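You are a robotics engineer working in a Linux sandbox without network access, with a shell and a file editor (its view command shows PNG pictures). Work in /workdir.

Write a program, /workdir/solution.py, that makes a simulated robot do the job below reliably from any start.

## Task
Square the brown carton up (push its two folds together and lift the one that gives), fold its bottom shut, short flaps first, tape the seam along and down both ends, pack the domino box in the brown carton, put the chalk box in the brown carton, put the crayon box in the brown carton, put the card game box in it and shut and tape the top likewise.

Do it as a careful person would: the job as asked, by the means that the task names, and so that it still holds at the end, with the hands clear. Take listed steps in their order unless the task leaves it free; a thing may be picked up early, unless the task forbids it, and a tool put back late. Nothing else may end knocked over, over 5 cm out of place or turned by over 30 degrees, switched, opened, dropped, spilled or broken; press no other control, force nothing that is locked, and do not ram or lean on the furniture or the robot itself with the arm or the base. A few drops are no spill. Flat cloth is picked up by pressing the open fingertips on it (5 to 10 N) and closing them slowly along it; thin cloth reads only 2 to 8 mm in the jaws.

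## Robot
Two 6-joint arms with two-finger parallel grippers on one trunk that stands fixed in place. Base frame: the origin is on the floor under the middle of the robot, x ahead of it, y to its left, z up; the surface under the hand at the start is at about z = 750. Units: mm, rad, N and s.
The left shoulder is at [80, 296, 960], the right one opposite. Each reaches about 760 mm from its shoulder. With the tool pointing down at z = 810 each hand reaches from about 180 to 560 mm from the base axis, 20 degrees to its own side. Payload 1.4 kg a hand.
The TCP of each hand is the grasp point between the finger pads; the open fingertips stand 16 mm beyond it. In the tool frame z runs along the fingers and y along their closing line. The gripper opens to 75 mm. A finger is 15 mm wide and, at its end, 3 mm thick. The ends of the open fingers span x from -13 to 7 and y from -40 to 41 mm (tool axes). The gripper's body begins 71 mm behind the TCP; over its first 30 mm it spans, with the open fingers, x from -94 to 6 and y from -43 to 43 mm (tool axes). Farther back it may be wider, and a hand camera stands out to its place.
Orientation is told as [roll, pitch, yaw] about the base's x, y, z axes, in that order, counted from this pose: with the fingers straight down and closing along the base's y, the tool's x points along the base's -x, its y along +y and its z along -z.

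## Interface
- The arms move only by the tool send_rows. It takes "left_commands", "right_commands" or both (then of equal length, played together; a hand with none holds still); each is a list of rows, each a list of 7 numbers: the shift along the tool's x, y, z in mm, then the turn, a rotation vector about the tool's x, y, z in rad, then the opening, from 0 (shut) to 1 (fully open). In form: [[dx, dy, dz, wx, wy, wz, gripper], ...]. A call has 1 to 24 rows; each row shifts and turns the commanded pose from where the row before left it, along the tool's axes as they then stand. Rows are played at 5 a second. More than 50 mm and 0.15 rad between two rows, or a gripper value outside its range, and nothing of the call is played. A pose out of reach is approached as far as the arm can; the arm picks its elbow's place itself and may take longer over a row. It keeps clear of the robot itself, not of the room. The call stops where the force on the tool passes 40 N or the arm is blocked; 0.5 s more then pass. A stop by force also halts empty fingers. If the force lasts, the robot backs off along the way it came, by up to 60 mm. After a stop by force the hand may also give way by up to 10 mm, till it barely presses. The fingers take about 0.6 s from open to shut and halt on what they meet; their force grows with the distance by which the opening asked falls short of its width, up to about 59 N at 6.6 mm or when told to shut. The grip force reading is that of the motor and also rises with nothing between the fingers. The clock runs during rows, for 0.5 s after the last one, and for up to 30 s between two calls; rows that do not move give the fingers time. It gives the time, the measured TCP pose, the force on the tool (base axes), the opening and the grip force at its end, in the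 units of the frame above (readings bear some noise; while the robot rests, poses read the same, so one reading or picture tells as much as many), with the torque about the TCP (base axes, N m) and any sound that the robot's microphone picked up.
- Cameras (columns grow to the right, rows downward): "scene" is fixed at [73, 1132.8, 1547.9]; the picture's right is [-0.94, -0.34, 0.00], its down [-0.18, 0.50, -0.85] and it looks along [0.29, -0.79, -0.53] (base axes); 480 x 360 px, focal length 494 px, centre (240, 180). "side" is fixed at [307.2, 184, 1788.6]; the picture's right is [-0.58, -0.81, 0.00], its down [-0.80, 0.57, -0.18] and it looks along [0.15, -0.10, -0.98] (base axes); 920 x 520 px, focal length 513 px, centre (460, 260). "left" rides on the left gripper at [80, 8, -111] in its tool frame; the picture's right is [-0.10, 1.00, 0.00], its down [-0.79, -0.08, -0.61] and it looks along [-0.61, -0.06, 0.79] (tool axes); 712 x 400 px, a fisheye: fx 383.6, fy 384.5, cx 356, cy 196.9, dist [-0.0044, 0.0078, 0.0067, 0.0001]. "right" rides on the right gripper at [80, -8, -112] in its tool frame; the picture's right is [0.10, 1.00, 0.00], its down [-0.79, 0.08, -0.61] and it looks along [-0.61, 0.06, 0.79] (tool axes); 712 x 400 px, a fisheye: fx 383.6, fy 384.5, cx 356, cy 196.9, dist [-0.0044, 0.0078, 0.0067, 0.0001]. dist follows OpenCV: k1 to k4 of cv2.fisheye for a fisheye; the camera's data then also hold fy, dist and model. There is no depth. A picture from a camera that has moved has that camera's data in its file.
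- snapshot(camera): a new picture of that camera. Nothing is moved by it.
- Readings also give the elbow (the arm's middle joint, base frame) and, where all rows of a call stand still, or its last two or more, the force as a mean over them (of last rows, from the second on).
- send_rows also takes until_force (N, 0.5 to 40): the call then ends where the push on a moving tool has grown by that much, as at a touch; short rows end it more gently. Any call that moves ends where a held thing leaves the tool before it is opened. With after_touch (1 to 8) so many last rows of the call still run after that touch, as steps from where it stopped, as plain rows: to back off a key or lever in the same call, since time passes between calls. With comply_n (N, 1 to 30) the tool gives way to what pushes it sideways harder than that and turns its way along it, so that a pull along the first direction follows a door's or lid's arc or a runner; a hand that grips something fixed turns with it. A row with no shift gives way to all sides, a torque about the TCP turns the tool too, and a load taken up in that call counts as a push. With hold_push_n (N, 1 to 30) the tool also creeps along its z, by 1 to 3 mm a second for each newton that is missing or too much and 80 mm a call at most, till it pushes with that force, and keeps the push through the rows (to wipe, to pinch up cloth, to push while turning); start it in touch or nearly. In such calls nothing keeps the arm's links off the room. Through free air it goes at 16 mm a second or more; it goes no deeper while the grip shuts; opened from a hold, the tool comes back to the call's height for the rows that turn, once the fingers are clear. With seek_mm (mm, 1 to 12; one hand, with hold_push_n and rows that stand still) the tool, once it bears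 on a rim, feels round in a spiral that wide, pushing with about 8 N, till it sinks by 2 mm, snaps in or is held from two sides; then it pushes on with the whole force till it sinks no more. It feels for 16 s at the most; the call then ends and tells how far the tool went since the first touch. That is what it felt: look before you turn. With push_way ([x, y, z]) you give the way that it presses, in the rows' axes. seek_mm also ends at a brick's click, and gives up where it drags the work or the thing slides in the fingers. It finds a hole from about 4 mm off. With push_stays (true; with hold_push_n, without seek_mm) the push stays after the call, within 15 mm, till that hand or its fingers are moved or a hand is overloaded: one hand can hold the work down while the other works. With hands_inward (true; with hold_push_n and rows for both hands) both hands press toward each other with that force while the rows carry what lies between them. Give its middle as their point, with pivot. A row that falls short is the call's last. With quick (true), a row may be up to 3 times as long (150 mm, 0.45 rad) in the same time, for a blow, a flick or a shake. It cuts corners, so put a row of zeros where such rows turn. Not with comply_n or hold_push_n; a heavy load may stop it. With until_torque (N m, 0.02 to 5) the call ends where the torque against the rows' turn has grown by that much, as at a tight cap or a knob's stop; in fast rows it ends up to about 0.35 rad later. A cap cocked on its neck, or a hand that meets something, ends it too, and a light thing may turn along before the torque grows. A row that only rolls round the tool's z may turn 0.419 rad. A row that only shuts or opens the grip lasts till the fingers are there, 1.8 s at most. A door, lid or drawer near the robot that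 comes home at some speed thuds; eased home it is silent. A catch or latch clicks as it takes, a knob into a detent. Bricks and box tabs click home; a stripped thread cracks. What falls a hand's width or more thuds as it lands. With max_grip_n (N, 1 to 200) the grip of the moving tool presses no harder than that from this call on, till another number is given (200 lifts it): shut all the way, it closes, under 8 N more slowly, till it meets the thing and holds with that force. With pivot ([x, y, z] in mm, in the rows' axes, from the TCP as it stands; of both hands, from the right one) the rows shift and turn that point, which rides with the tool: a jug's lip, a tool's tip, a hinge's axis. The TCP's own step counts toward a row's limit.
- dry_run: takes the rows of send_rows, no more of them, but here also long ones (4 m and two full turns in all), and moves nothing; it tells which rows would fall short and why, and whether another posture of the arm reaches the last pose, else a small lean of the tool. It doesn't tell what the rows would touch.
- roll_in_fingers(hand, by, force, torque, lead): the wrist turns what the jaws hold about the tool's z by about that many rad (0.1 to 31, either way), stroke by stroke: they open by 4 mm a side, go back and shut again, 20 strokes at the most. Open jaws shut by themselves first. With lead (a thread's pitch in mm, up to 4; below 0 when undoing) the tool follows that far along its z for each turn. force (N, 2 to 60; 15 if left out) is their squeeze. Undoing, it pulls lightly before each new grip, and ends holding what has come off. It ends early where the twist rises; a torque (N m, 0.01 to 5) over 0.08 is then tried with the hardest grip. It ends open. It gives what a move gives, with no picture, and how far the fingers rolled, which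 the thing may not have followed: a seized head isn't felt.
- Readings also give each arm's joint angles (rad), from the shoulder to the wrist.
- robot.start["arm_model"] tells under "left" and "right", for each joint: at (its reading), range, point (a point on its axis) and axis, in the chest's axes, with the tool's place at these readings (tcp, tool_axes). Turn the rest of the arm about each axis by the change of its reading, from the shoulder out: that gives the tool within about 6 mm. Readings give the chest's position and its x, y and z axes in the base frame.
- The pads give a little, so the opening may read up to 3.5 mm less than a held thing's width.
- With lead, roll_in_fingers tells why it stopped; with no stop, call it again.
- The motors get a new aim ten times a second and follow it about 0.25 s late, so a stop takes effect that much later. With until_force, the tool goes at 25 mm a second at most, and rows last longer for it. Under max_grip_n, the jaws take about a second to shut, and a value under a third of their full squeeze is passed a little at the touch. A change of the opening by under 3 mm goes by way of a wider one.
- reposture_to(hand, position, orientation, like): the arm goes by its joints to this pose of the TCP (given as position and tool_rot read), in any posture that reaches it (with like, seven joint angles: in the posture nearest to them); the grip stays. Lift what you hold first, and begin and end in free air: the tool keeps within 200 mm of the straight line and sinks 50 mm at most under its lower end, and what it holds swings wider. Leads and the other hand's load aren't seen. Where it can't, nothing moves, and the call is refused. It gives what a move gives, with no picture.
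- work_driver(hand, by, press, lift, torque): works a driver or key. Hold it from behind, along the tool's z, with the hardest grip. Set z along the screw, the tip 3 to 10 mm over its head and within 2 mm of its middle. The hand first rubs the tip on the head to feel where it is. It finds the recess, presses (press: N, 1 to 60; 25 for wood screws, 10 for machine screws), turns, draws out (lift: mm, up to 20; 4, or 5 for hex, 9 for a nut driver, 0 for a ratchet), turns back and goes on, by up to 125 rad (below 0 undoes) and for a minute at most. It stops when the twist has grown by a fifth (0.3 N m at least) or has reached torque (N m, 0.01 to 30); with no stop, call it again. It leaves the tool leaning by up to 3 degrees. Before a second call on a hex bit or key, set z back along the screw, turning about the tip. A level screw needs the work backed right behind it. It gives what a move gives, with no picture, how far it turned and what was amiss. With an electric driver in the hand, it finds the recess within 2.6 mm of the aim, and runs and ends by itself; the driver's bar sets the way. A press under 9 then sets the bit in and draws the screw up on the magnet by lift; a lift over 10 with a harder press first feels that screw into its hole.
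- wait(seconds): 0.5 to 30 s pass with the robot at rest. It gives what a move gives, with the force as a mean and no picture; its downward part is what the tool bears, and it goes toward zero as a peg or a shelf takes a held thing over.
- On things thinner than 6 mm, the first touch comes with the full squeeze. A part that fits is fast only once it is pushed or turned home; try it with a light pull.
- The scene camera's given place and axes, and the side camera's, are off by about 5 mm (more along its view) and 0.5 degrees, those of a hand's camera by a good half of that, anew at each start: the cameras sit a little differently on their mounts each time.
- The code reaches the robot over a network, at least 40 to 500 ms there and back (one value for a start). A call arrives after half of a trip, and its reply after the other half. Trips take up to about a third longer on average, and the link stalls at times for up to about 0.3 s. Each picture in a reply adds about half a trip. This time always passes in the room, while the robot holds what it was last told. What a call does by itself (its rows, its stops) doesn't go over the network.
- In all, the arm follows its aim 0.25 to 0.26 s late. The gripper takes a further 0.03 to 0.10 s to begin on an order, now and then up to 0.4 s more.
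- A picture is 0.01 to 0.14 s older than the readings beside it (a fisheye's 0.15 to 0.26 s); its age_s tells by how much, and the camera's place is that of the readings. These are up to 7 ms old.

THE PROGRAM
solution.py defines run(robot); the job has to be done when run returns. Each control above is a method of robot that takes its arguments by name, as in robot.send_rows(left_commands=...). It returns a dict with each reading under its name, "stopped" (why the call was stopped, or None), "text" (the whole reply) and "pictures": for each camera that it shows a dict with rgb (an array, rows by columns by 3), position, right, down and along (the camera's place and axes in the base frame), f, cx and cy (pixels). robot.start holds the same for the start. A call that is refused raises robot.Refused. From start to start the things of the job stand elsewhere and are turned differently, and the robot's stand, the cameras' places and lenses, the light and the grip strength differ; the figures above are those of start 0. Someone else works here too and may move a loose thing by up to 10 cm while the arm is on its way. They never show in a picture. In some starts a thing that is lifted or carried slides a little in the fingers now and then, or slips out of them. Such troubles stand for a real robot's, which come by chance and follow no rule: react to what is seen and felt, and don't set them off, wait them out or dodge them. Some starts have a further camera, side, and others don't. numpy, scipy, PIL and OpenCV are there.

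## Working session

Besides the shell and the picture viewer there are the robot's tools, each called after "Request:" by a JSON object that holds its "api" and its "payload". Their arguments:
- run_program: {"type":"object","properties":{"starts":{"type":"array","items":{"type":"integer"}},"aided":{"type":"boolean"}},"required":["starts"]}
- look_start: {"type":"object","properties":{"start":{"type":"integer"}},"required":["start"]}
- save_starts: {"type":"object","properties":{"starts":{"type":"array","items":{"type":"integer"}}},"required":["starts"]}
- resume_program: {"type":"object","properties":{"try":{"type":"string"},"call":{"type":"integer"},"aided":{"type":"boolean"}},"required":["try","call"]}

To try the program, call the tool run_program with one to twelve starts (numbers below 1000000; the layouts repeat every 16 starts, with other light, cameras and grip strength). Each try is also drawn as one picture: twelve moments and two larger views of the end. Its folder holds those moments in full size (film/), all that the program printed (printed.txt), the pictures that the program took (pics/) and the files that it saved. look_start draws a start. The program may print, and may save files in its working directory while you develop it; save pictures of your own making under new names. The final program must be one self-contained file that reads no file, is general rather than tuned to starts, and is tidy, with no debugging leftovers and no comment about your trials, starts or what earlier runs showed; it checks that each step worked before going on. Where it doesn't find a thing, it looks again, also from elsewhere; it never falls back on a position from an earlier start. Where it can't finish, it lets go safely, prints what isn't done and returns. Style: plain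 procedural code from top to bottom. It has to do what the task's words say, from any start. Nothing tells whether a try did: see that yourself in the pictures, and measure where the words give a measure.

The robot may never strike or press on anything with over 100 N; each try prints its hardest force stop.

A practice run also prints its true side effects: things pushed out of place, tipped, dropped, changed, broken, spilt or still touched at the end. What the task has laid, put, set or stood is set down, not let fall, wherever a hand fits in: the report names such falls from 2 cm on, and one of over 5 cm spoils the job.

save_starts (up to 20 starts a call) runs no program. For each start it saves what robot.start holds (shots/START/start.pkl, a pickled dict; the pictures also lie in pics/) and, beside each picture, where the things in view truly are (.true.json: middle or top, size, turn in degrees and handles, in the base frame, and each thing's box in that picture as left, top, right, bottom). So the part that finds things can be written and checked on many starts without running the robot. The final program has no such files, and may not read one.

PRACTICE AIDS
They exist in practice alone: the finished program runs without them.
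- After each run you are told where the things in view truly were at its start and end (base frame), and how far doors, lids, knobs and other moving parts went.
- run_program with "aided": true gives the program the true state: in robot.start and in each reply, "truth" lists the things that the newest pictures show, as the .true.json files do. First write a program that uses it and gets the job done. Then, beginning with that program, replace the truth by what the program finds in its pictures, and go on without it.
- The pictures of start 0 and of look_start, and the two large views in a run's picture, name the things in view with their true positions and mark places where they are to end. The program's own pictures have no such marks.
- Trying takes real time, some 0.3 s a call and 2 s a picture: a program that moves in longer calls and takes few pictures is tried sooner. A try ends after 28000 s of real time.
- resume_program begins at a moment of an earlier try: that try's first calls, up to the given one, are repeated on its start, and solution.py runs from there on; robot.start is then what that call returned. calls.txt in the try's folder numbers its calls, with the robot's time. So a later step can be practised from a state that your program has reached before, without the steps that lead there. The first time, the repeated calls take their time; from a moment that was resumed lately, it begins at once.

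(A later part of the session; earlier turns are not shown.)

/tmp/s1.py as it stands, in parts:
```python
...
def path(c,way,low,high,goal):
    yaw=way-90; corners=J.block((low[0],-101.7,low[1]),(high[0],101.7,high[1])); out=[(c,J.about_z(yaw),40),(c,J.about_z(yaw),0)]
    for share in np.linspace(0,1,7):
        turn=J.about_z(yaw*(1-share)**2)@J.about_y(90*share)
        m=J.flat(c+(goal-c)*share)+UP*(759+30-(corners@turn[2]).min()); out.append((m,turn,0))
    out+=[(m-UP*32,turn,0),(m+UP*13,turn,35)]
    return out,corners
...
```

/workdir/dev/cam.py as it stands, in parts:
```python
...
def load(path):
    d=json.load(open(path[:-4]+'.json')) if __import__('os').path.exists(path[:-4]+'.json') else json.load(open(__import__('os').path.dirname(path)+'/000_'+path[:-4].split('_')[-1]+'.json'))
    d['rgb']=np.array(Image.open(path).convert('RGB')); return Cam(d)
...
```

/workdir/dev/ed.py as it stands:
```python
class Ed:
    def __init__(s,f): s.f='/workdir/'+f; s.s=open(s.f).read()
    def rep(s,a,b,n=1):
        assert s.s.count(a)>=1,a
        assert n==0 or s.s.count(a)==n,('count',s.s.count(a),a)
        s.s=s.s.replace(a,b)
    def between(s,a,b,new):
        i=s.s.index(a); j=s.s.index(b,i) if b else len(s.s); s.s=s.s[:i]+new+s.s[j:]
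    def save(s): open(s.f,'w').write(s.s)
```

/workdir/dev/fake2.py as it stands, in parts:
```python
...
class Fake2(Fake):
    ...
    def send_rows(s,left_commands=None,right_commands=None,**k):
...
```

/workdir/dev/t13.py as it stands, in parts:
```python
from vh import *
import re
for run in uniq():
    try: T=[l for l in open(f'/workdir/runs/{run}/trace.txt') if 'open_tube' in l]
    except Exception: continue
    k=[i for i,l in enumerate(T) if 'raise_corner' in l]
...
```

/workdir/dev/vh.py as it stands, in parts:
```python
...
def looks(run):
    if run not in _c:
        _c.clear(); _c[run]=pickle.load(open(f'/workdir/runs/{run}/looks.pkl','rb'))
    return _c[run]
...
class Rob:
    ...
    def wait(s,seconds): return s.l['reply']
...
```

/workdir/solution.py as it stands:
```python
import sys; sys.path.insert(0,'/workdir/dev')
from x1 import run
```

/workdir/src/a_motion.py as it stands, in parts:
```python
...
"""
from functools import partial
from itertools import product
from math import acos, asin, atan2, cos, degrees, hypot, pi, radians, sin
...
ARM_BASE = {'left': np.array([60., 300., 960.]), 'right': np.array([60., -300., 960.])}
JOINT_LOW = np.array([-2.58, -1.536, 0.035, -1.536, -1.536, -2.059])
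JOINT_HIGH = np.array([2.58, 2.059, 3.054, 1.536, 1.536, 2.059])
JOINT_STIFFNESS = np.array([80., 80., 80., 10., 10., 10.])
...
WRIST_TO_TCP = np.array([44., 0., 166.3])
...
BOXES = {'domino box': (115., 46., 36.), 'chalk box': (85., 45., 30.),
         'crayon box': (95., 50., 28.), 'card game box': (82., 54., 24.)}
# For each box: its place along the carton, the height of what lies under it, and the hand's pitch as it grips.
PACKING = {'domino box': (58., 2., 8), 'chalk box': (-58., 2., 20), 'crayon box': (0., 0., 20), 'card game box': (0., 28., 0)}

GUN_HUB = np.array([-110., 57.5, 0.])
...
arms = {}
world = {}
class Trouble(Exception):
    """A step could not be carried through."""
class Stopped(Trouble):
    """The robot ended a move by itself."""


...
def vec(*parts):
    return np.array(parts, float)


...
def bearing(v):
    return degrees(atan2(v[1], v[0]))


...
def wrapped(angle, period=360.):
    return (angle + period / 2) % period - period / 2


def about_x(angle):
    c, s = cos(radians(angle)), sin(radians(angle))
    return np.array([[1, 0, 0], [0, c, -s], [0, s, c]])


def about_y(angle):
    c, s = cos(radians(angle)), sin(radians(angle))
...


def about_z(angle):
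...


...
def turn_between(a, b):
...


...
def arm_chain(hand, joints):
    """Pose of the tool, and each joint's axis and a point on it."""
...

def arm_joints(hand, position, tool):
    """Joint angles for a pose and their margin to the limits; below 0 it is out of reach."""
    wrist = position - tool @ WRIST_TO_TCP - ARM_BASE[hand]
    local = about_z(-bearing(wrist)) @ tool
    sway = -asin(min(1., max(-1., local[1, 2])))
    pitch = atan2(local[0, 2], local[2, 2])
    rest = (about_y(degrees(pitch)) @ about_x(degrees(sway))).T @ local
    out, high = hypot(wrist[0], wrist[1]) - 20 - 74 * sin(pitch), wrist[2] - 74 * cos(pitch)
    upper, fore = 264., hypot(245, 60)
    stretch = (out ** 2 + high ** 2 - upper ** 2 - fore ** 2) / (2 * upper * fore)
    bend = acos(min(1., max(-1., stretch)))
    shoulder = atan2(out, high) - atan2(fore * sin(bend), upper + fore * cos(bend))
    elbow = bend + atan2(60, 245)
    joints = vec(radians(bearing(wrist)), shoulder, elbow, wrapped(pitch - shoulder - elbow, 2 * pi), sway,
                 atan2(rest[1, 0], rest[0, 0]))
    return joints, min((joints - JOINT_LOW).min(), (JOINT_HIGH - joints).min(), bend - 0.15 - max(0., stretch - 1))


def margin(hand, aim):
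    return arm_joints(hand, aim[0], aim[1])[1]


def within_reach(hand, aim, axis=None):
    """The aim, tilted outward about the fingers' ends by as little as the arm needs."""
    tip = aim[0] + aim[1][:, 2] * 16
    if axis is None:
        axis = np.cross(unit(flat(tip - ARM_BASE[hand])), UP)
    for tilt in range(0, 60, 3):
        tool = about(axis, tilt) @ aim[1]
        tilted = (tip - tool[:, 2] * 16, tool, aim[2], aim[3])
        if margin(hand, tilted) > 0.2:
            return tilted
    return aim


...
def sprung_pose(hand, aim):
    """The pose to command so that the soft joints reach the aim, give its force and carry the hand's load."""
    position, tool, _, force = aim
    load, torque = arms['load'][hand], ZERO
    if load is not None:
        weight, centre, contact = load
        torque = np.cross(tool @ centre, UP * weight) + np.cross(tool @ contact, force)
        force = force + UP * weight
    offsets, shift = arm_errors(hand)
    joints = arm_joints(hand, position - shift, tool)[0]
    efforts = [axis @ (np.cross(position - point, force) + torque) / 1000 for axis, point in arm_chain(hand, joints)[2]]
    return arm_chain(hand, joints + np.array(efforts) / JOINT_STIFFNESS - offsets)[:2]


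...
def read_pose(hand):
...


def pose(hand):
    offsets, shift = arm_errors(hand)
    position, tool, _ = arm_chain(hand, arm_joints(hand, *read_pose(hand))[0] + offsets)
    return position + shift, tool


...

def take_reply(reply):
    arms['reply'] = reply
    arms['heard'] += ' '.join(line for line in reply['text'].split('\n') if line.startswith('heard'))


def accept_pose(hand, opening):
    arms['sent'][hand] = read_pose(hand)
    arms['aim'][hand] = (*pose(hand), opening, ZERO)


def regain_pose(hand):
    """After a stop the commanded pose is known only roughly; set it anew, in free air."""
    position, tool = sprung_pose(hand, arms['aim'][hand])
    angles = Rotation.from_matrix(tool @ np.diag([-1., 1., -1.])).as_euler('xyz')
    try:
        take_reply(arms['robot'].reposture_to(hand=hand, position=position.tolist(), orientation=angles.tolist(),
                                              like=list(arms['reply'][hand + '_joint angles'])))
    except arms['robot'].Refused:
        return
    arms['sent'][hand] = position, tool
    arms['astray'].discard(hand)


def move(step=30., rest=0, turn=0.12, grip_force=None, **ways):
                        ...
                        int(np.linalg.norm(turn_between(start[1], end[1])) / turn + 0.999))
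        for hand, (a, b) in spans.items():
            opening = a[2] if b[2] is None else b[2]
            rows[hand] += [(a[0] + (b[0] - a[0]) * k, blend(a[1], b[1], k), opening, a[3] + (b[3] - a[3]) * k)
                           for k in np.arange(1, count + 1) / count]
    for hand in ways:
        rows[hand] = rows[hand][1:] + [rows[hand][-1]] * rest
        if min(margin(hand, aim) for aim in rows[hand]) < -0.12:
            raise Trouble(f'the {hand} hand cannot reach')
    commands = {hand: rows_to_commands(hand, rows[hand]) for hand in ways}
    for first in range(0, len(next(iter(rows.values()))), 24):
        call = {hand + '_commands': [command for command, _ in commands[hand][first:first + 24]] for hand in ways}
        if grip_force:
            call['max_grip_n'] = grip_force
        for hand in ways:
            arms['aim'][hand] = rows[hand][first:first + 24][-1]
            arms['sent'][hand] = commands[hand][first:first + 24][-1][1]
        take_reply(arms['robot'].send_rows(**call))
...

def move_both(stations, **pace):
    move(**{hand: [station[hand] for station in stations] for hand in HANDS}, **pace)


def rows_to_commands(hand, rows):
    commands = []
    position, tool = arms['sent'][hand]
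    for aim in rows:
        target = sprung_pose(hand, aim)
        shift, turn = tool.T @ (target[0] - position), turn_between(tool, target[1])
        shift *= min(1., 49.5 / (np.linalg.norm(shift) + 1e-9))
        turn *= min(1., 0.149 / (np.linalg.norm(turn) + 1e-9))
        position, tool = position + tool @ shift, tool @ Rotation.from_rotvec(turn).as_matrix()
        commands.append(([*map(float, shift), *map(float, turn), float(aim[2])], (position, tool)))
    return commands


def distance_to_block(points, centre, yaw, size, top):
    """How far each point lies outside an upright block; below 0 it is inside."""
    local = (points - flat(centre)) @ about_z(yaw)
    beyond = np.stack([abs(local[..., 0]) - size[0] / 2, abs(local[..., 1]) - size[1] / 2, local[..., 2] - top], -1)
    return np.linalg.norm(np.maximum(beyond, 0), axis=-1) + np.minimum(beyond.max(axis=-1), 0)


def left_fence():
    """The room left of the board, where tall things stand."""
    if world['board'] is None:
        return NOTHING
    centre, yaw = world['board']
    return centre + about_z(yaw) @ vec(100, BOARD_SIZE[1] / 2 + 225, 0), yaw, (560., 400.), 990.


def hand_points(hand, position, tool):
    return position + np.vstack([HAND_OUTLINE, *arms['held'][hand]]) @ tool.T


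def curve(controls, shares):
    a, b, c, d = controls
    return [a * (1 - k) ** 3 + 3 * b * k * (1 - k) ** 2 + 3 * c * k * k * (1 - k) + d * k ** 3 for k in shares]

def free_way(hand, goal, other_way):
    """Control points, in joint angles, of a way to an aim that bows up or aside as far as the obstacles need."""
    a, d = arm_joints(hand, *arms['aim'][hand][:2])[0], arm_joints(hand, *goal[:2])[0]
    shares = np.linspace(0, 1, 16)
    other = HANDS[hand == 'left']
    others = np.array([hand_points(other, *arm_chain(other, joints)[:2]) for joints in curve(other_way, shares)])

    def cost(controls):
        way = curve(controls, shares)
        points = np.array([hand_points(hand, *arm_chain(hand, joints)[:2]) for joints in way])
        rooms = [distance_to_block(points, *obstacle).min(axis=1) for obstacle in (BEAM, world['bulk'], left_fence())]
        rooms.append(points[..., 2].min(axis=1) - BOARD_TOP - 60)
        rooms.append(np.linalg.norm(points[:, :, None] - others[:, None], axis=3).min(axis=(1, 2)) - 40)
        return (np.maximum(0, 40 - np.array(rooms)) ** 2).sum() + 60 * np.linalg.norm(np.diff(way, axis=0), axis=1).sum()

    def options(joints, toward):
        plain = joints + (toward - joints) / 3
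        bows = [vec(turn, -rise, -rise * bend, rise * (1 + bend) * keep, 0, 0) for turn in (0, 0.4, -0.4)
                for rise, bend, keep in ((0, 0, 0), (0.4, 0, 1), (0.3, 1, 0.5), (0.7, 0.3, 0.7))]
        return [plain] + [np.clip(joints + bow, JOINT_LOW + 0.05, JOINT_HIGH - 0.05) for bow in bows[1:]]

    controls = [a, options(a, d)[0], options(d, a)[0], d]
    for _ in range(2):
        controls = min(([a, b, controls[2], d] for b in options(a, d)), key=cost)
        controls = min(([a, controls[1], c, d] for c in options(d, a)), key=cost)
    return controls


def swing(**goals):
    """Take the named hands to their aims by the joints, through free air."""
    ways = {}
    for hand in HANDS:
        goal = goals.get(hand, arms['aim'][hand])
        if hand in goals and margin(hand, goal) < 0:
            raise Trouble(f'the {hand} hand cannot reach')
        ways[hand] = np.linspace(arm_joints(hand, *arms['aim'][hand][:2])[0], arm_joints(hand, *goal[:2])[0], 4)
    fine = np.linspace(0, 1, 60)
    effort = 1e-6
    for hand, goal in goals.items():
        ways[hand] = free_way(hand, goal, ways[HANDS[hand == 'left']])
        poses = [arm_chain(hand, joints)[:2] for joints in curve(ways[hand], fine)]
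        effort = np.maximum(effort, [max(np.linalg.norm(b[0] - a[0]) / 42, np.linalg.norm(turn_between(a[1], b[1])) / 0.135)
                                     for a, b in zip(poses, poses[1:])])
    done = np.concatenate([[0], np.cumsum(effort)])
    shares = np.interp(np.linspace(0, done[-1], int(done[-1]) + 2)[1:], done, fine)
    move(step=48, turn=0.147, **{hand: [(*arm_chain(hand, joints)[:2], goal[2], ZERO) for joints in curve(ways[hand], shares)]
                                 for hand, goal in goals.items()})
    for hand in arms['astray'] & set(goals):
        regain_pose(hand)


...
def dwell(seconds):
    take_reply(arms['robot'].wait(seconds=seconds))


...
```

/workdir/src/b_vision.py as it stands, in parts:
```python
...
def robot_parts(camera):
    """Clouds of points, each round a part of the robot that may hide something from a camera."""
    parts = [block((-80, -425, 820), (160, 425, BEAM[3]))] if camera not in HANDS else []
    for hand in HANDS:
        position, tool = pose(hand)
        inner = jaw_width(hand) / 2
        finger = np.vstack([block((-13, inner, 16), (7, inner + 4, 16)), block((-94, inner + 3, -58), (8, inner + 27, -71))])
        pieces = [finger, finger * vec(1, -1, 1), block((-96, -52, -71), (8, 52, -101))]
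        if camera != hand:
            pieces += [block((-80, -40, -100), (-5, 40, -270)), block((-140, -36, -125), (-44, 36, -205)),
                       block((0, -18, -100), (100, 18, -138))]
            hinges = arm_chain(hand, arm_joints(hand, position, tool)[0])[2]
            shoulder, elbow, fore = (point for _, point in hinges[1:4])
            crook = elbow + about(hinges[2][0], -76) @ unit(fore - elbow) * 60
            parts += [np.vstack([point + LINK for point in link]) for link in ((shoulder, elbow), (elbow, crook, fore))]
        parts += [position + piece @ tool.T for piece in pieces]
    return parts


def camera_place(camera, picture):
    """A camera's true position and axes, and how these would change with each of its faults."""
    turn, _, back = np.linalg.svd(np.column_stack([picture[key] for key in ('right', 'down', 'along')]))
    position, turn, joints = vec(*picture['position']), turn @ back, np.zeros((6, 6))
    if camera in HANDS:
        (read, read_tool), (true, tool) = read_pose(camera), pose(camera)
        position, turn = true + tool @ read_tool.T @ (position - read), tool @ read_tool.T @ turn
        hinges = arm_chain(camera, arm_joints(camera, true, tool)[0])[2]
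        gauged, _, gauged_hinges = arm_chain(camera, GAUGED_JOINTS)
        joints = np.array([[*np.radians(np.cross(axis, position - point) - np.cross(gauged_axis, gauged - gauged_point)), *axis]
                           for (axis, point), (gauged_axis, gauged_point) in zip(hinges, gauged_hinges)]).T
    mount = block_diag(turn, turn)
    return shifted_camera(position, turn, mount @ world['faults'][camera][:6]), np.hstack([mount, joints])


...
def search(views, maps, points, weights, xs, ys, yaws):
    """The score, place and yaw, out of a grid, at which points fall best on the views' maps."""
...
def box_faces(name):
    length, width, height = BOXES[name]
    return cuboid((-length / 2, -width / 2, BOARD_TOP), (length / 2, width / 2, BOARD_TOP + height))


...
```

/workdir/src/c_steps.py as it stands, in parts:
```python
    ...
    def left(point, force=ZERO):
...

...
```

```bash
cd /workdir; grep -h -o -E "(out of reach|stopped)[^|]{0,260}" runs/*/trace.txt runs/*/printed.txt 2>/dev/null | sed 's/[0-9]\+/N/g' | sort | uniq -c | sort -rn | head -20; cat dev/x1.py | head -40; tail -5 runs/052_start24/trace.txt | cut -c1-300
```

```text
     23 stopped in row N (left hand): the arm was blocked (hand on something outside); the commanded pose is now the measured one
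     12 stopped in row N (left hand): the force on the tool passed its limit at N N (the readings are from after the stop); the commanded pose is now the mea
     12 stopped in row N (left hand): the arm was blocked 
      9 out of reach, approached as far as the arm can: row N (row N: joint N at its end (N is at']
      7 stopped in row N (right hand): the force on the tool passed its limit at N N (the readings are from after the stop); the commanded pose is now the me
      6 stopped in row N (right hand): the arm was blocked (hand on something outside); the commanded pose is now the measured one
      6 stopped in row N (left hand): the force on the tool passed its limit at N N (the readings are from after the stop); the commanded pose is now the measured one
      6 stopped in row N (left hand): the force on the tool passed i
      5 out of reach, approached as far as the arm can: row N (row N: the arm would meet the other arm; short by N.N mm and N.N rad)
      4 stopped in row N (right hand): the force on the tool passed 
      3 stopped in row N (right hand): the force on the tool passed its limit at N N (the readings are from after the stop); the commanded pose is now the measured one
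      3 stopped in row N (right hand): the arm was blocked; the commanded pose is now the measured one
      3 out of reach, approached as far as the arm can: row N (row N: the arm would meet the robot's body; short by N.N mm and N.N rad)
      3 out of reach, approached as far as the arm can: row N (row N: joint N at its end (N is at the shoulder); short by N.N mm and N.N rad)
      2 stopped', 'text', 'clock', 'left_position', 'left_tool_rot', 'left_wrist_force', 'left_moment', 'left_gripper_width', 'left_finger_force', 'left_joint angles', 'left_elbow', 'right_position', 'right_tool_rot', 'right_wrist_force', 'right_moment', 'right_gripper_width
      2 stopped in row N (left hand): the held thing left the tool; the commanded pose is now the measured one
      1 stopped in row N (right hand): the force on the tool changed by as much as was asked; the commanded pose now lies on the row's line, as far along as the tool got ["stopped in row N (right hand): the force on the tool changed by as much as was asked; the commanded pos
      1 stopped in row N (right hand): the arm was blocked; the commanded pose is now the measured one']
      1 stopped in row N (right hand): the arm was blocked; the commanded pose is now the measure']
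      1 stopped in row N (right hand): the arm was blocked (hand on something outside); the commanded pose i']
"""calibration experiment"""
import sys,pickle,copy
sys.path.insert(0,'/workdir/dev')
import aid,numpy as np
V=lambda *a:np.array(a,float)
POSES=dict(A=(-0.3,0,1.6,1.45,0,0),B=(-0.15,-0.15,1.95,1.5,0,0),C=(-0.35,0.5,1.5,1.3,0,0),D=(-0.6,-0.15,1.62,1.47,0,0),E=(-0.2,0.2,1.6,1.45,0.35,-0.9),F=(-0.35,0.1,1.6,1.5,-0.3,0.8))
def patch(J,spy):
    fake=type(spy.r).__name__=='Fake2'
    def snap(tag,cams):
        if fake: return
        P={c:spy.snapshot(camera=c)['pictures'][c] for c in cams}
        spy.pics.append(dict(tag=tag,n=spy.n,pics=P,truth=copy.deepcopy(spy.T()),alltruth=copy.deepcopy(spy.truth),world=copy.deepcopy(J.world),reply={k:v for k,v in spy.last.items() if k not in('pictures','truth')}))
    def go():
        J.prepare()
        for k in 'BCEFD':
            J.swing(**{h:(*J.arm_chain(h,V(*POSES[k])*(1 if h=='left' else V(-1,1,1,1,-1,-1)))[:2],1.,J.ZERO) for h in J.HANDS}); J.dwell(0.5)
            snap('cal'+k,J.HANDS+(('scene','side') if k in 'B' else ()))
        held={}
        for h,names in (('left',('crayon box','domino box')),('right',('chalk box','card game box'))):
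            for n in names:
                if J.choose_grip(n,*J.world['boxes'][n],False,[h],J.world['bulk']):
                    J.pick_box(n,False,[h]); J.lift_away(h); held[h]=n; break
        rng=np.random.default_rng(1); log=[]
        for i in range(22):
            goals={}
            for h in held:
                while 1:
                    q=V(rng.uniform(-0.6,0.3),rng.uniform(-0.2,1.0),rng.uniform(0.8,2.2),rng.uniform(-0.2,1.4),rng.uniform(-0.9,0.9),rng.uniform(-1.4,1.4))*(1 if h=='left' else V(-1,1,1,1,-1,-1))
                    p,R,_=J.arm_chain(h,q); Q=J.hand_points(h,p,R)
                    if R[2,2]<-0.45 and 850<Q[:,2].min()<930 and J.distance_to_block(Q,*J.BEAM).min()>50 and J.distance_to_block(Q,*J.left_fence()).min()>50 and (Q[:,1]*J.SIDE[h]).min()>70 and p[0]<600 and J.arm_joints(h,p,R)[1]>0.1: break
                goals[h]=(p,R,0.,J.ZERO)
            J.swing(**goals); J.dwell(0.5)
            if not fake: log.append(dict(reply={k:v for k,v in spy.last.items() if k not in('pictures','truth')},truth=copy.deepcopy(spy.T()),held=held))
        pickle.dump(log,open('poses.pkl','wb'))
    J.STEPS[:]=[go]
run=aid.make(patch=patch)
74 t105  l[-3 1 -4 F 0 1 -0 w48] r[-3 -3 -5 F 3 0 -1 w45] | C 390 10 765 top 1.00 -0.00 0.01 az 90 th 2 b ? ? ? ? t 0 ? 0 0 
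75 t106   | C 390 10 765 top 1.00 -0.00 0.01 az 90 th 2 b ? ? ? ? t 0 ? 0 0 
76 t109  l[0 2 -2 F 2 0 -0 w48] r[1 -0 -4 F 2 -1 -1 w44] | C 390 9 765 top 1.00 -0.00 0.00 az 90 th 2 b 0 ? 0 ? t 0 ? ? ? 
77 t110   | C 390 9 765 top 1.00 -0.00 0.00 az 90 th 2 b 0 ? 0 ? t 0 ? ? ? 
78 t113  l[-48 8 -1 F 2 1 1 w14] r[-3 -55 -23 F -1 0 -1 w44] | C 390 10 765 top 1.00 -0.00 0.00 az 90 th 2 b ? -0 ? 0 t 0 ? 0 0 stopped in row 14 (left hand): the held thing left the tool; the commanded pose is now the measured one
```

```bash
cd /workdir; grep -h -E "out of reach" runs/*/trace.txt runs/*/printed.txt 2>/dev/null | grep -o "out of reach.*" | cut -c1-260 | sort -u | head -12; python - <<'P'
import pickle,glob
n=0
for f in sorted(glob.glob('/workdir/runs/*/log.pkl')):
    try: L=pickle.load(open(f,'rb'))
    except Exception as e: continue
    for x in L:
        t=x.get('text','')
        if 'out of reach' in t and n<3:
            n+=1; print(f,[l for l in t.split('\n') if not l.startswith(('left_','right_','chest'))])
    if n>=3: break
P
grep -n -E "crayon|domi" runs/052_start24/trace.txt | tail -5 | cut -c1-260; ls runs/052_start24; cat runs/052_start24/calls.txt | tail -3
```

```text
out of reach, approached as far as the arm can: row 1 (row 1: joint 4 at its end (1 is at the shoulder); short by 12.0 mm and 0.0 rad)']
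out of reach, approached as far as the arm can: row 1 (row 1: joint 4 at its end (1 is at the shoulder); short by 13.0 mm and 0.087 rad)
out of reach, approached as far as the arm can: row 1 (row 1: joint 6 at its end (1 is at']
out of reach, approached as far as the arm can: row 1 (row 1: the arm would meet the other arm; short by 9.0 mm and 0.017 rad)
out of reach, approached as far as the arm can: row 1 (row 1: the arm would meet the robot's body; short by 3.0 mm and 0.0 rad)
out of reach, approached as far as the arm can: row 1 (row 1: the arm would meet the robot's body; short by 5.0 mm and 0.0 rad)
out of reach, approached as far as the arm can: row 10 (row 10: the arm would meet the robot's body; short by 4.0 mm and 0.0 rad)
out of reach, approached as far as the arm can: row 15 (row 15: the arm would meet the ro']
out of reach, approached as far as the arm can: row 2 (row 2: joint 4 at its end (1 is at the shoulder); short by 11.0 mm and 0.105 rad)
out of reach, approached as far as the arm can: row 2 (row 2: the arm would meet the other arm; short by 4.0 mm and 0.0 rad)
out of reach, approached as far as the arm can: row 4 (row 4: joint 6 at its end (1 is at']
out of reach, approached as far as the arm can: row 5 (row 5: the arm would meet the other arm; short by 10.0 mm and 0.017 rad)
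12:28 t22 approach:88<pick_box:140 l[1 -0 1 F -0 -0 0 w75] | C 390 9 766 top 1.00 -0.00 -0.00 az 90 th 2 b 0 ? 0 0 t 0 ? 0 ? domi 477 357 777 y-48 t0 chal 300 -225 774 y2 t0 cray 249 251 773 y-47 t0 card 537 -224 771 y-66 t0 
calls.txt
film
film.png
looks.pkl
marks.pkl
pics
printed.txt
solution.py
trace.txt
76 108.6 s send_rows
77 109.7 s wait
78 113.2 s send_rowsTraceback (most recent call last):
  File "<stdin>", line 7, in <module>
AttributeError: 'str' object has no attribute 'get'
```

```bash
cd /workdir; ls runs/052_start24/pics | head -12; df -h /workdir | tail -1; free -m | head -2; du -sh runs; python - <<'P'
import pickle,cv2,numpy as np,glob
L=pickle.load(open('/workdir/runs/052_start24/looks.pkl','rb'))
l=L[0]; print(l['n'],list(l['pics']),[k for k in l['pics']['left']])
for f in sorted(glob.glob('/workdir/runs/052_start24/pics/*left.png'))[:3]:
    im=cv2.imread(f)[...,::-1]; print(f,im.shape,np.abs(im.astype(int)-l['pics']['left']['rgb']).max())
print(sorted(l['alltruth']))
P
sed -n '/def cpose/,/^def /p' dev/steps.py; sed -n '/def true_gun/,/^def /p' dev/lib.py; cat dev/fake.py
```

```text
000_left.json
000_left.png
000_right.json
000_right.png
000_scene.json
000_scene.png
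000_side.json
000_side.png
002_left.json
002_left.png
003_right.json
003_right.png
/dev/vda        252G  3.3G   78G   5% /
               total        used        free      shared  buff/cache   available
Mem:            3984         301        3755          13         103        3682
1.7G	runs
5 ['left', 'right', 'scene', 'side'] ['position', 'right', 'down', 'along', 'f', 'cx', 'cy', 'fy', 'dist', 'model', 'age_s', 'rgb']
/workdir/runs/052_start24/pics/000_left.png (400, 712, 3) 196
/workdir/runs/052_start24/pics/002_left.png (400, 712, 3) 0
/workdir/runs/052_start24/pics/008_left.png (400, 712, 3) 182
['base tier door frame', 'base tier front snap bead', 'base tier left door', 'black work board', 'brown carton', 'brown carton back bottom flap', 'brown carton back top flap', 'brown carton back wall', 'brown carton front bottom flap', 'brown carton front top flap', 'brown carton inside', 'brown carton left bottom flap', 'brown carton left top flap', 'brown carton left wall', 'brown carton right bottom flap', 'card game box', 'chalk box', 'crayon box', 'domino box', 'red tape gun']
def cpose(b):
    """true centre and axes (bottom->top, right->left, front->back) of the carton"""
    T=b.T(); g=lambda n:np.array(T['brown carton '+n]['centre']) if 'brown carton '+n in T else None
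    P=[];Q=[]; w=[T['brown carton '+k]['now'] for k in('left wall','right wall') if 'brown carton '+k in T]+[180-T['brown carton back wall']['now'] for _ in[0] if 'brown carton back wall' in T]
    if not w: return None
    th=radians(w[0]); e=V(0,-cos(th),sin(th))
    M={'left wall':V(0,101.7,0),'right wall':V(0,-101.7,0),'back wall':e*70+UP*1.7}
    for k,p in list(M.items())+[('front wall',-e*70-UP*1.7)]:
        if k in M and g(k) is not None: P.append(p);Q.append(g(k))
        for end,s in(('bottom',-1),('top',1)):
            n=k[:-4]+end+' flap'
            if g(n) is not None:
                a=radians(T['brown carton '+n]['now']); nrm={'l':-np.cross(V(1,0,0),-e),'r':np.cross(V(1,0,0),-e),'b':-UP,'f':UP}[k[0]]
                P.append(p+V(s*((47 if k[0] in 'lr' else 50.5)+35.5*cos(a)),0,0)+nrm*35.5*sin(a));Q.append(g(n))
    if 'brown carton' in T: P.append(-e*70-UP*1.7);Q.append(np.array(T['brown carton']['centre']))
    P=np.array(P);Q=np.array(Q)
    if len(P)<3: return None
    R=Rot.align_vectors(Q-Q.mean(0),P-P.mean(0))[0].as_matrix()
    return Q.mean(0)-R@P.mean(0),R,w[0]
def crep(b,c=None,R=None):
def true_gun(g,G0):
    c=np.array(g['centre']); hd=np.array(g['handles'][0])
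    def f(w):
        G=Rot.from_rotvec(w).as_matrix()@G0
        return np.r_[G@V(-93,-17,0)-(hd-c),1.6*(degrees(acos(np.clip(G[2,2],-1,1)))-g['tilt']),1.6*hypot(*G[:2,0])*degrees(wrap(atan2(G[1,0],G[0,0])-radians(g['yaw']))),0.01*w]
    G=Rot.from_rotvec(least_squares(f,np.zeros(3)).x).as_matrix()@G0
    return c+G@V(141,-50,-2),G

def hold_gun(grip,W=3.7):
"""dry run of solution.py against an ideal robot, from a logged state"""
import sys,pickle,runpy,os
sys.path.insert(0,'/workdir/dev')
from kin import *
class Fake:
    def __init__(s,start,cmd=None):
        s.start=start; s.P={h:(np.array(start[h+'_position']),rpy(*start[h+'_tool_rot'])) for h in BASE} if cmd is None else dict(cmd); s.t=0
    def rep(s):
        r=dict(s.start); r['stopped']=None; r['text']=''; r['clock']=round(s.t,1)
        for h in BASE:
            p,R=s.P[h]; r[h+'_position']=list(p); r[h+'_tool_rot']=list(Rot.from_matrix(R@R0.T).as_euler('xyz')); t,m=ik(h,p,R)
            if t is not None: r[h+'_joint angles']=theirs(h,t)
        r['pictures']={c:{} for c in('left','right','scene','side')}
        return r
    def send_rows(s,left_commands=None,right_commands=None,**k):
        for h,rows in(('left',left_commands),('right',right_commands)):
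            for w in rows or []:
                p,R=s.P[h]; s.P[h]=(p+R@w[:3],R@Rot.from_rotvec(w[3:6]).as_matrix())
                assert np.linalg.norm(w[:3])<=50 and np.linalg.norm(w[3:6])<=0.15,w
                m=ik(h,*s.P[h])[1]
                if m<0: print('FAKE out of reach',h,round(m,2),s.P[h][0].round(0))
        s.t+=0.7+0.2*len(left_commands or right_commands); return s.rep()
    def snapshot(s,camera): return s.rep()
    def wait(s,seconds): return s.rep()
if __name__=='__main__':
    os.makedirs('/tmp/fk',exist_ok=True); os.chdir('/tmp/fk')
    if len(sys.argv)>2:
        e=[x for x in pickle.load(open(f'/workdir/runs/{sys.argv[1]}/log.pkl','rb')) if x['n']<=int(sys.argv[2]) and 'left_position' in x][-1]; r=Fake(e,e['cmd'])
    else:
        import json,glob
        st=pickle.load(open(f'/workdir/shots/{sys.argv[1]}/start.pkl','rb')); st['truth']=[t for f in glob.glob(f'/workdir/shots/{sys.argv[1]}/pics/*.true.json') for t in json.load(open(f))['things']]; r=Fake(st)
    runpy.run_path('/workdir/solution.py')['run'](r); print('time',r.t)
```

```bash
cd /workdir; rm -rf src_v4; cp -r src src_v4; cp dev/aid.py dev/aid_v4.py; cat > /tmp/e1.py <<'P'
import sys; sys.path.insert(0,'/workdir/dev')
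from ed import Ed
e=Ed('src/a_motion.py')
e.rep('from functools import partial\n','import re\nfrom contextlib import suppress\nfrom functools import partial\n')
e.rep('''# For each box: its place along the carton, the height of what lies under it, and the hand's pitch as it grips.
PACKING = {'domino box': (58., 2., 8), 'chalk box': (-58., 2., 20), 'crayon box': (0., 0., 20), 'card game box': (0., 28., 0)}
''','''# For each box: its place along the carton, and the hand's pitch as it grips.
PACKING = {'domino box': (58., 8), 'chalk box': (-58., 20), 'crayon box': (0., 20), 'card game box': (0., 0)}
''')
e.rep('''    """The robot ended a move by itself."""''','''    """A move could not be made to its end."""''')
e.rep("length, width, height = BOXES[name]","length, width, height = world['sizes'][name]")
e.between('def arm_joints(','def within_reach','''def arm_joints(hand, position, tool):
    """Joint angles for a pose; for a pose that is too far off, the elbow's lies beyond its limit."""
    wrist = position - tool @ WRIST_TO_TCP - ARM_BASE[hand]
    local = about_z(-bearing(wrist)) @ tool
    sway = -asin(min(1., max(-1., local[1, 2])))
    pitch = atan2(local[0, 2], local[2, 2])
    rest = (about_y(degrees(pitch)) @ about_x(degrees(sway))).T @ local
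    out, high = hypot(wrist[0], wrist[1]) - 20 - 74 * sin(pitch), wrist[2] - 74 * cos(pitch)
    upper, fore = 264., hypot(245, 60)
    stretch = (out ** 2 + high ** 2 - upper ** 2 - fore ** 2) / (2 * upper * fore)
    bend = acos(min(1., max(-1., stretch))) - max(0., stretch - 1)
    shoulder = atan2(out, high) - atan2(fore * sin(bend), upper + fore * cos(bend))
    elbow = bend + atan2(60, 245)
    return vec(radians(bearing(wrist)), shoulder, elbow, wrapped(pitch - shoulder - elbow, 2 * pi), sway, atan2(rest[1, 0], rest[0, 0]))


def margin(hand, aim):
    """How far the joints keep from their limits at an aim; below 0 it is out of reach."""
    joints = arm_joints(hand, aim[0], aim[1]) - np.radians(world['faults'][hand][6:])
    return min((joints - JOINT_LOW).min(), (JOINT_HIGH - joints).min())


''')
e.rep("JOINT_LOW = np.array([-2.58, -1.536, 0.035,","JOINT_LOW = np.array([-2.58, -1.536, 0.39,")
e.rep("joints = arm_joints(hand, position - shift, tool)[0]","joints = arm_joints(hand, position - shift, tool)")
e.rep("return arm_chain(hand, joints + np.array(efforts) / JOINT_STIFFNESS - offsets)[:2]",
      "return arm_chain(hand, np.clip(joints + np.array(efforts) / JOINT_STIFFNESS - offsets, JOINT_LOW + 0.01, JOINT_HIGH - 0.01))[:2]")
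e.rep("arm_joints(hand, *read_pose(hand))[0]","arm_joints(hand, *read_pose(hand))")
e.rep("arm_joints(hand, *arms['aim'][hand][:2])[0], arm_joints(hand, *goal[:2])[0]","arm_joints(hand, *arms['aim'][hand][:2]), arm_joints(hand, *goal[:2])",2)
e.between('def take_reply','def accept_pose','')
e.rep("""        take_reply(arms['robot'].reposture_to(hand=hand, position=position.tolist(), orientation=angles.tolist(),
                                              like=list(arms['reply'][hand + '_joint angles'])))
    except arms['robot'].Refused:
        return
    arms['sent'][hand] = position, tool
    arms['astray'].discard(hand)
""","""        arms['reply'] = arms['robot'].reposture_to(hand=hand, position=position.tolist(), orientation=angles.tolist(),
                                                   like=list(arms['reply'][hand + '_joint angles']))
        arms['sent'][hand] = position, tool
        arms['astray'].discard(hand)
""")
e.rep("    try:\n        arms['reply'] = arms['robot'].reposture_to","    with suppress(arms['robot'].Refused):\n        arms['reply'] = arms['robot'].reposture_to")
e.between("""            raise Trouble(f'the {hand} hand cannot reach')
    commands =""",'def move_both','''            raise Stopped(f'the {hand} hand cannot reach')
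    for first in range(0, max(map(len, rows.values())), 24):
        if not play({hand: rows[hand][first:first + 24] for hand in ways}, grip_force):
            if max(np.linalg.norm(arms['aim'][hand][0] - rows[hand][-1][0]) for hand in ways) > 30:
                raise Stopped('an arm fell short')
            return


''')
e.between('def rows_to_commands','def distance_to_block','''def rows_to_commands(hand, rows):
    """The robot's commands for rows of aims, and the poses that it is told by them."""
    commands, poses = [], []
    position, tool = arms['sent'][hand]
    for aim in rows:
        target = sprung_pose(hand, aim)
        shift, turn = tool.T @ (target[0] - position), turn_between(tool, target[1])
        shift *= min(1., 49.5 / (np.linalg.norm(shift) + 1e-9))
        turn *= min(1., 0.149 / (np.linalg.norm(turn) + 1e-9))
        position, tool = position + tool @ shift, tool @ Rotation.from_rotvec(turn).as_matrix()
        commands.append([*map(float, shift), *map(float, turn), float(aim[2])])
        poses.append((position, tool))
    return commands, poses


def play(rows, grip_force):
    """Send one call's rows of aims; gives whether all of them were reached."""
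    call, poses = {'max_grip_n': grip_force} if grip_force else {}, {}
    for hand in rows:
        call[hand + '_commands'], poses[hand] = rows_to_commands(hand, rows[hand])
    reply = arms['reply'] = arms['robot'].send_rows(**call)
    short = re.search(r'out of reach\\D*(\\d+)', reply['text'])
    last = int(short[1]) - 1 if short else -1
    for hand in rows:
        arms['aim'][hand], arms['sent'][hand] = rows[hand][last], poses[hand][last]
        if short or reply['stopped']:
            arms['astray'].add(hand)
        if reply['stopped']:
            accept_pose(hand, rows[hand][last][2])
    if reply['stopped']:
        raise Stopped(reply['stopped'])
    return not short


''')
e.rep("""        if hand in goals and margin(hand, goal) < 0:
            raise Trouble(f'the {hand} hand cannot reach')
""","")
e.rep("    take_reply(arms['robot'].wait(seconds=seconds))","    arms['reply'] = arms['robot'].wait(seconds=seconds)")
e.save()
e=Ed('src/b_vision.py')
e.rep("arm_joints(hand, position, tool)[0])[2]","arm_joints(hand, position, tool))[2]")
e.rep("arm_joints(camera, true, tool)[0])[2]","arm_joints(camera, true, tool))[2]")
e.save()
P
python /tmp/e1.py; grep -n "arm_joints" src/*.py | cut -c1-170; python -c "
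from math import *; print(atan2(60,245)+0.15)"
```

```text
src/a_motion.py:186:def arm_joints(hand, position, tool):
src/a_motion.py:204:    joints = arm_joints(hand, aim[0], aim[1]) - np.radians(world['faults'][hand][6:])
src/a_motion.py:236:    joints = arm_joints(hand, position - shift, tool)
src/a_motion.py:251:    position, tool, _ = arm_chain(hand, arm_joints(hand, *read_pose(hand)) + offsets)
src/a_motion.py:369:    a, d = arm_joints(hand, *arms['aim'][hand][:2]), arm_joints(hand, *goal[:2])
src/a_motion.py:400:        ways[hand] = np.linspace(arm_joints(hand, *arms['aim'][hand][:2]), arm_joints(hand, *goal[:2]), 4)
src/b_vision.py:33:            hinges = arm_chain(hand, arm_joints(hand, position, tool))[2]
src/b_vision.py:48:        hinges = arm_chain(camera, arm_joints(camera, true, tool))[2]
0.3901710078601731
```

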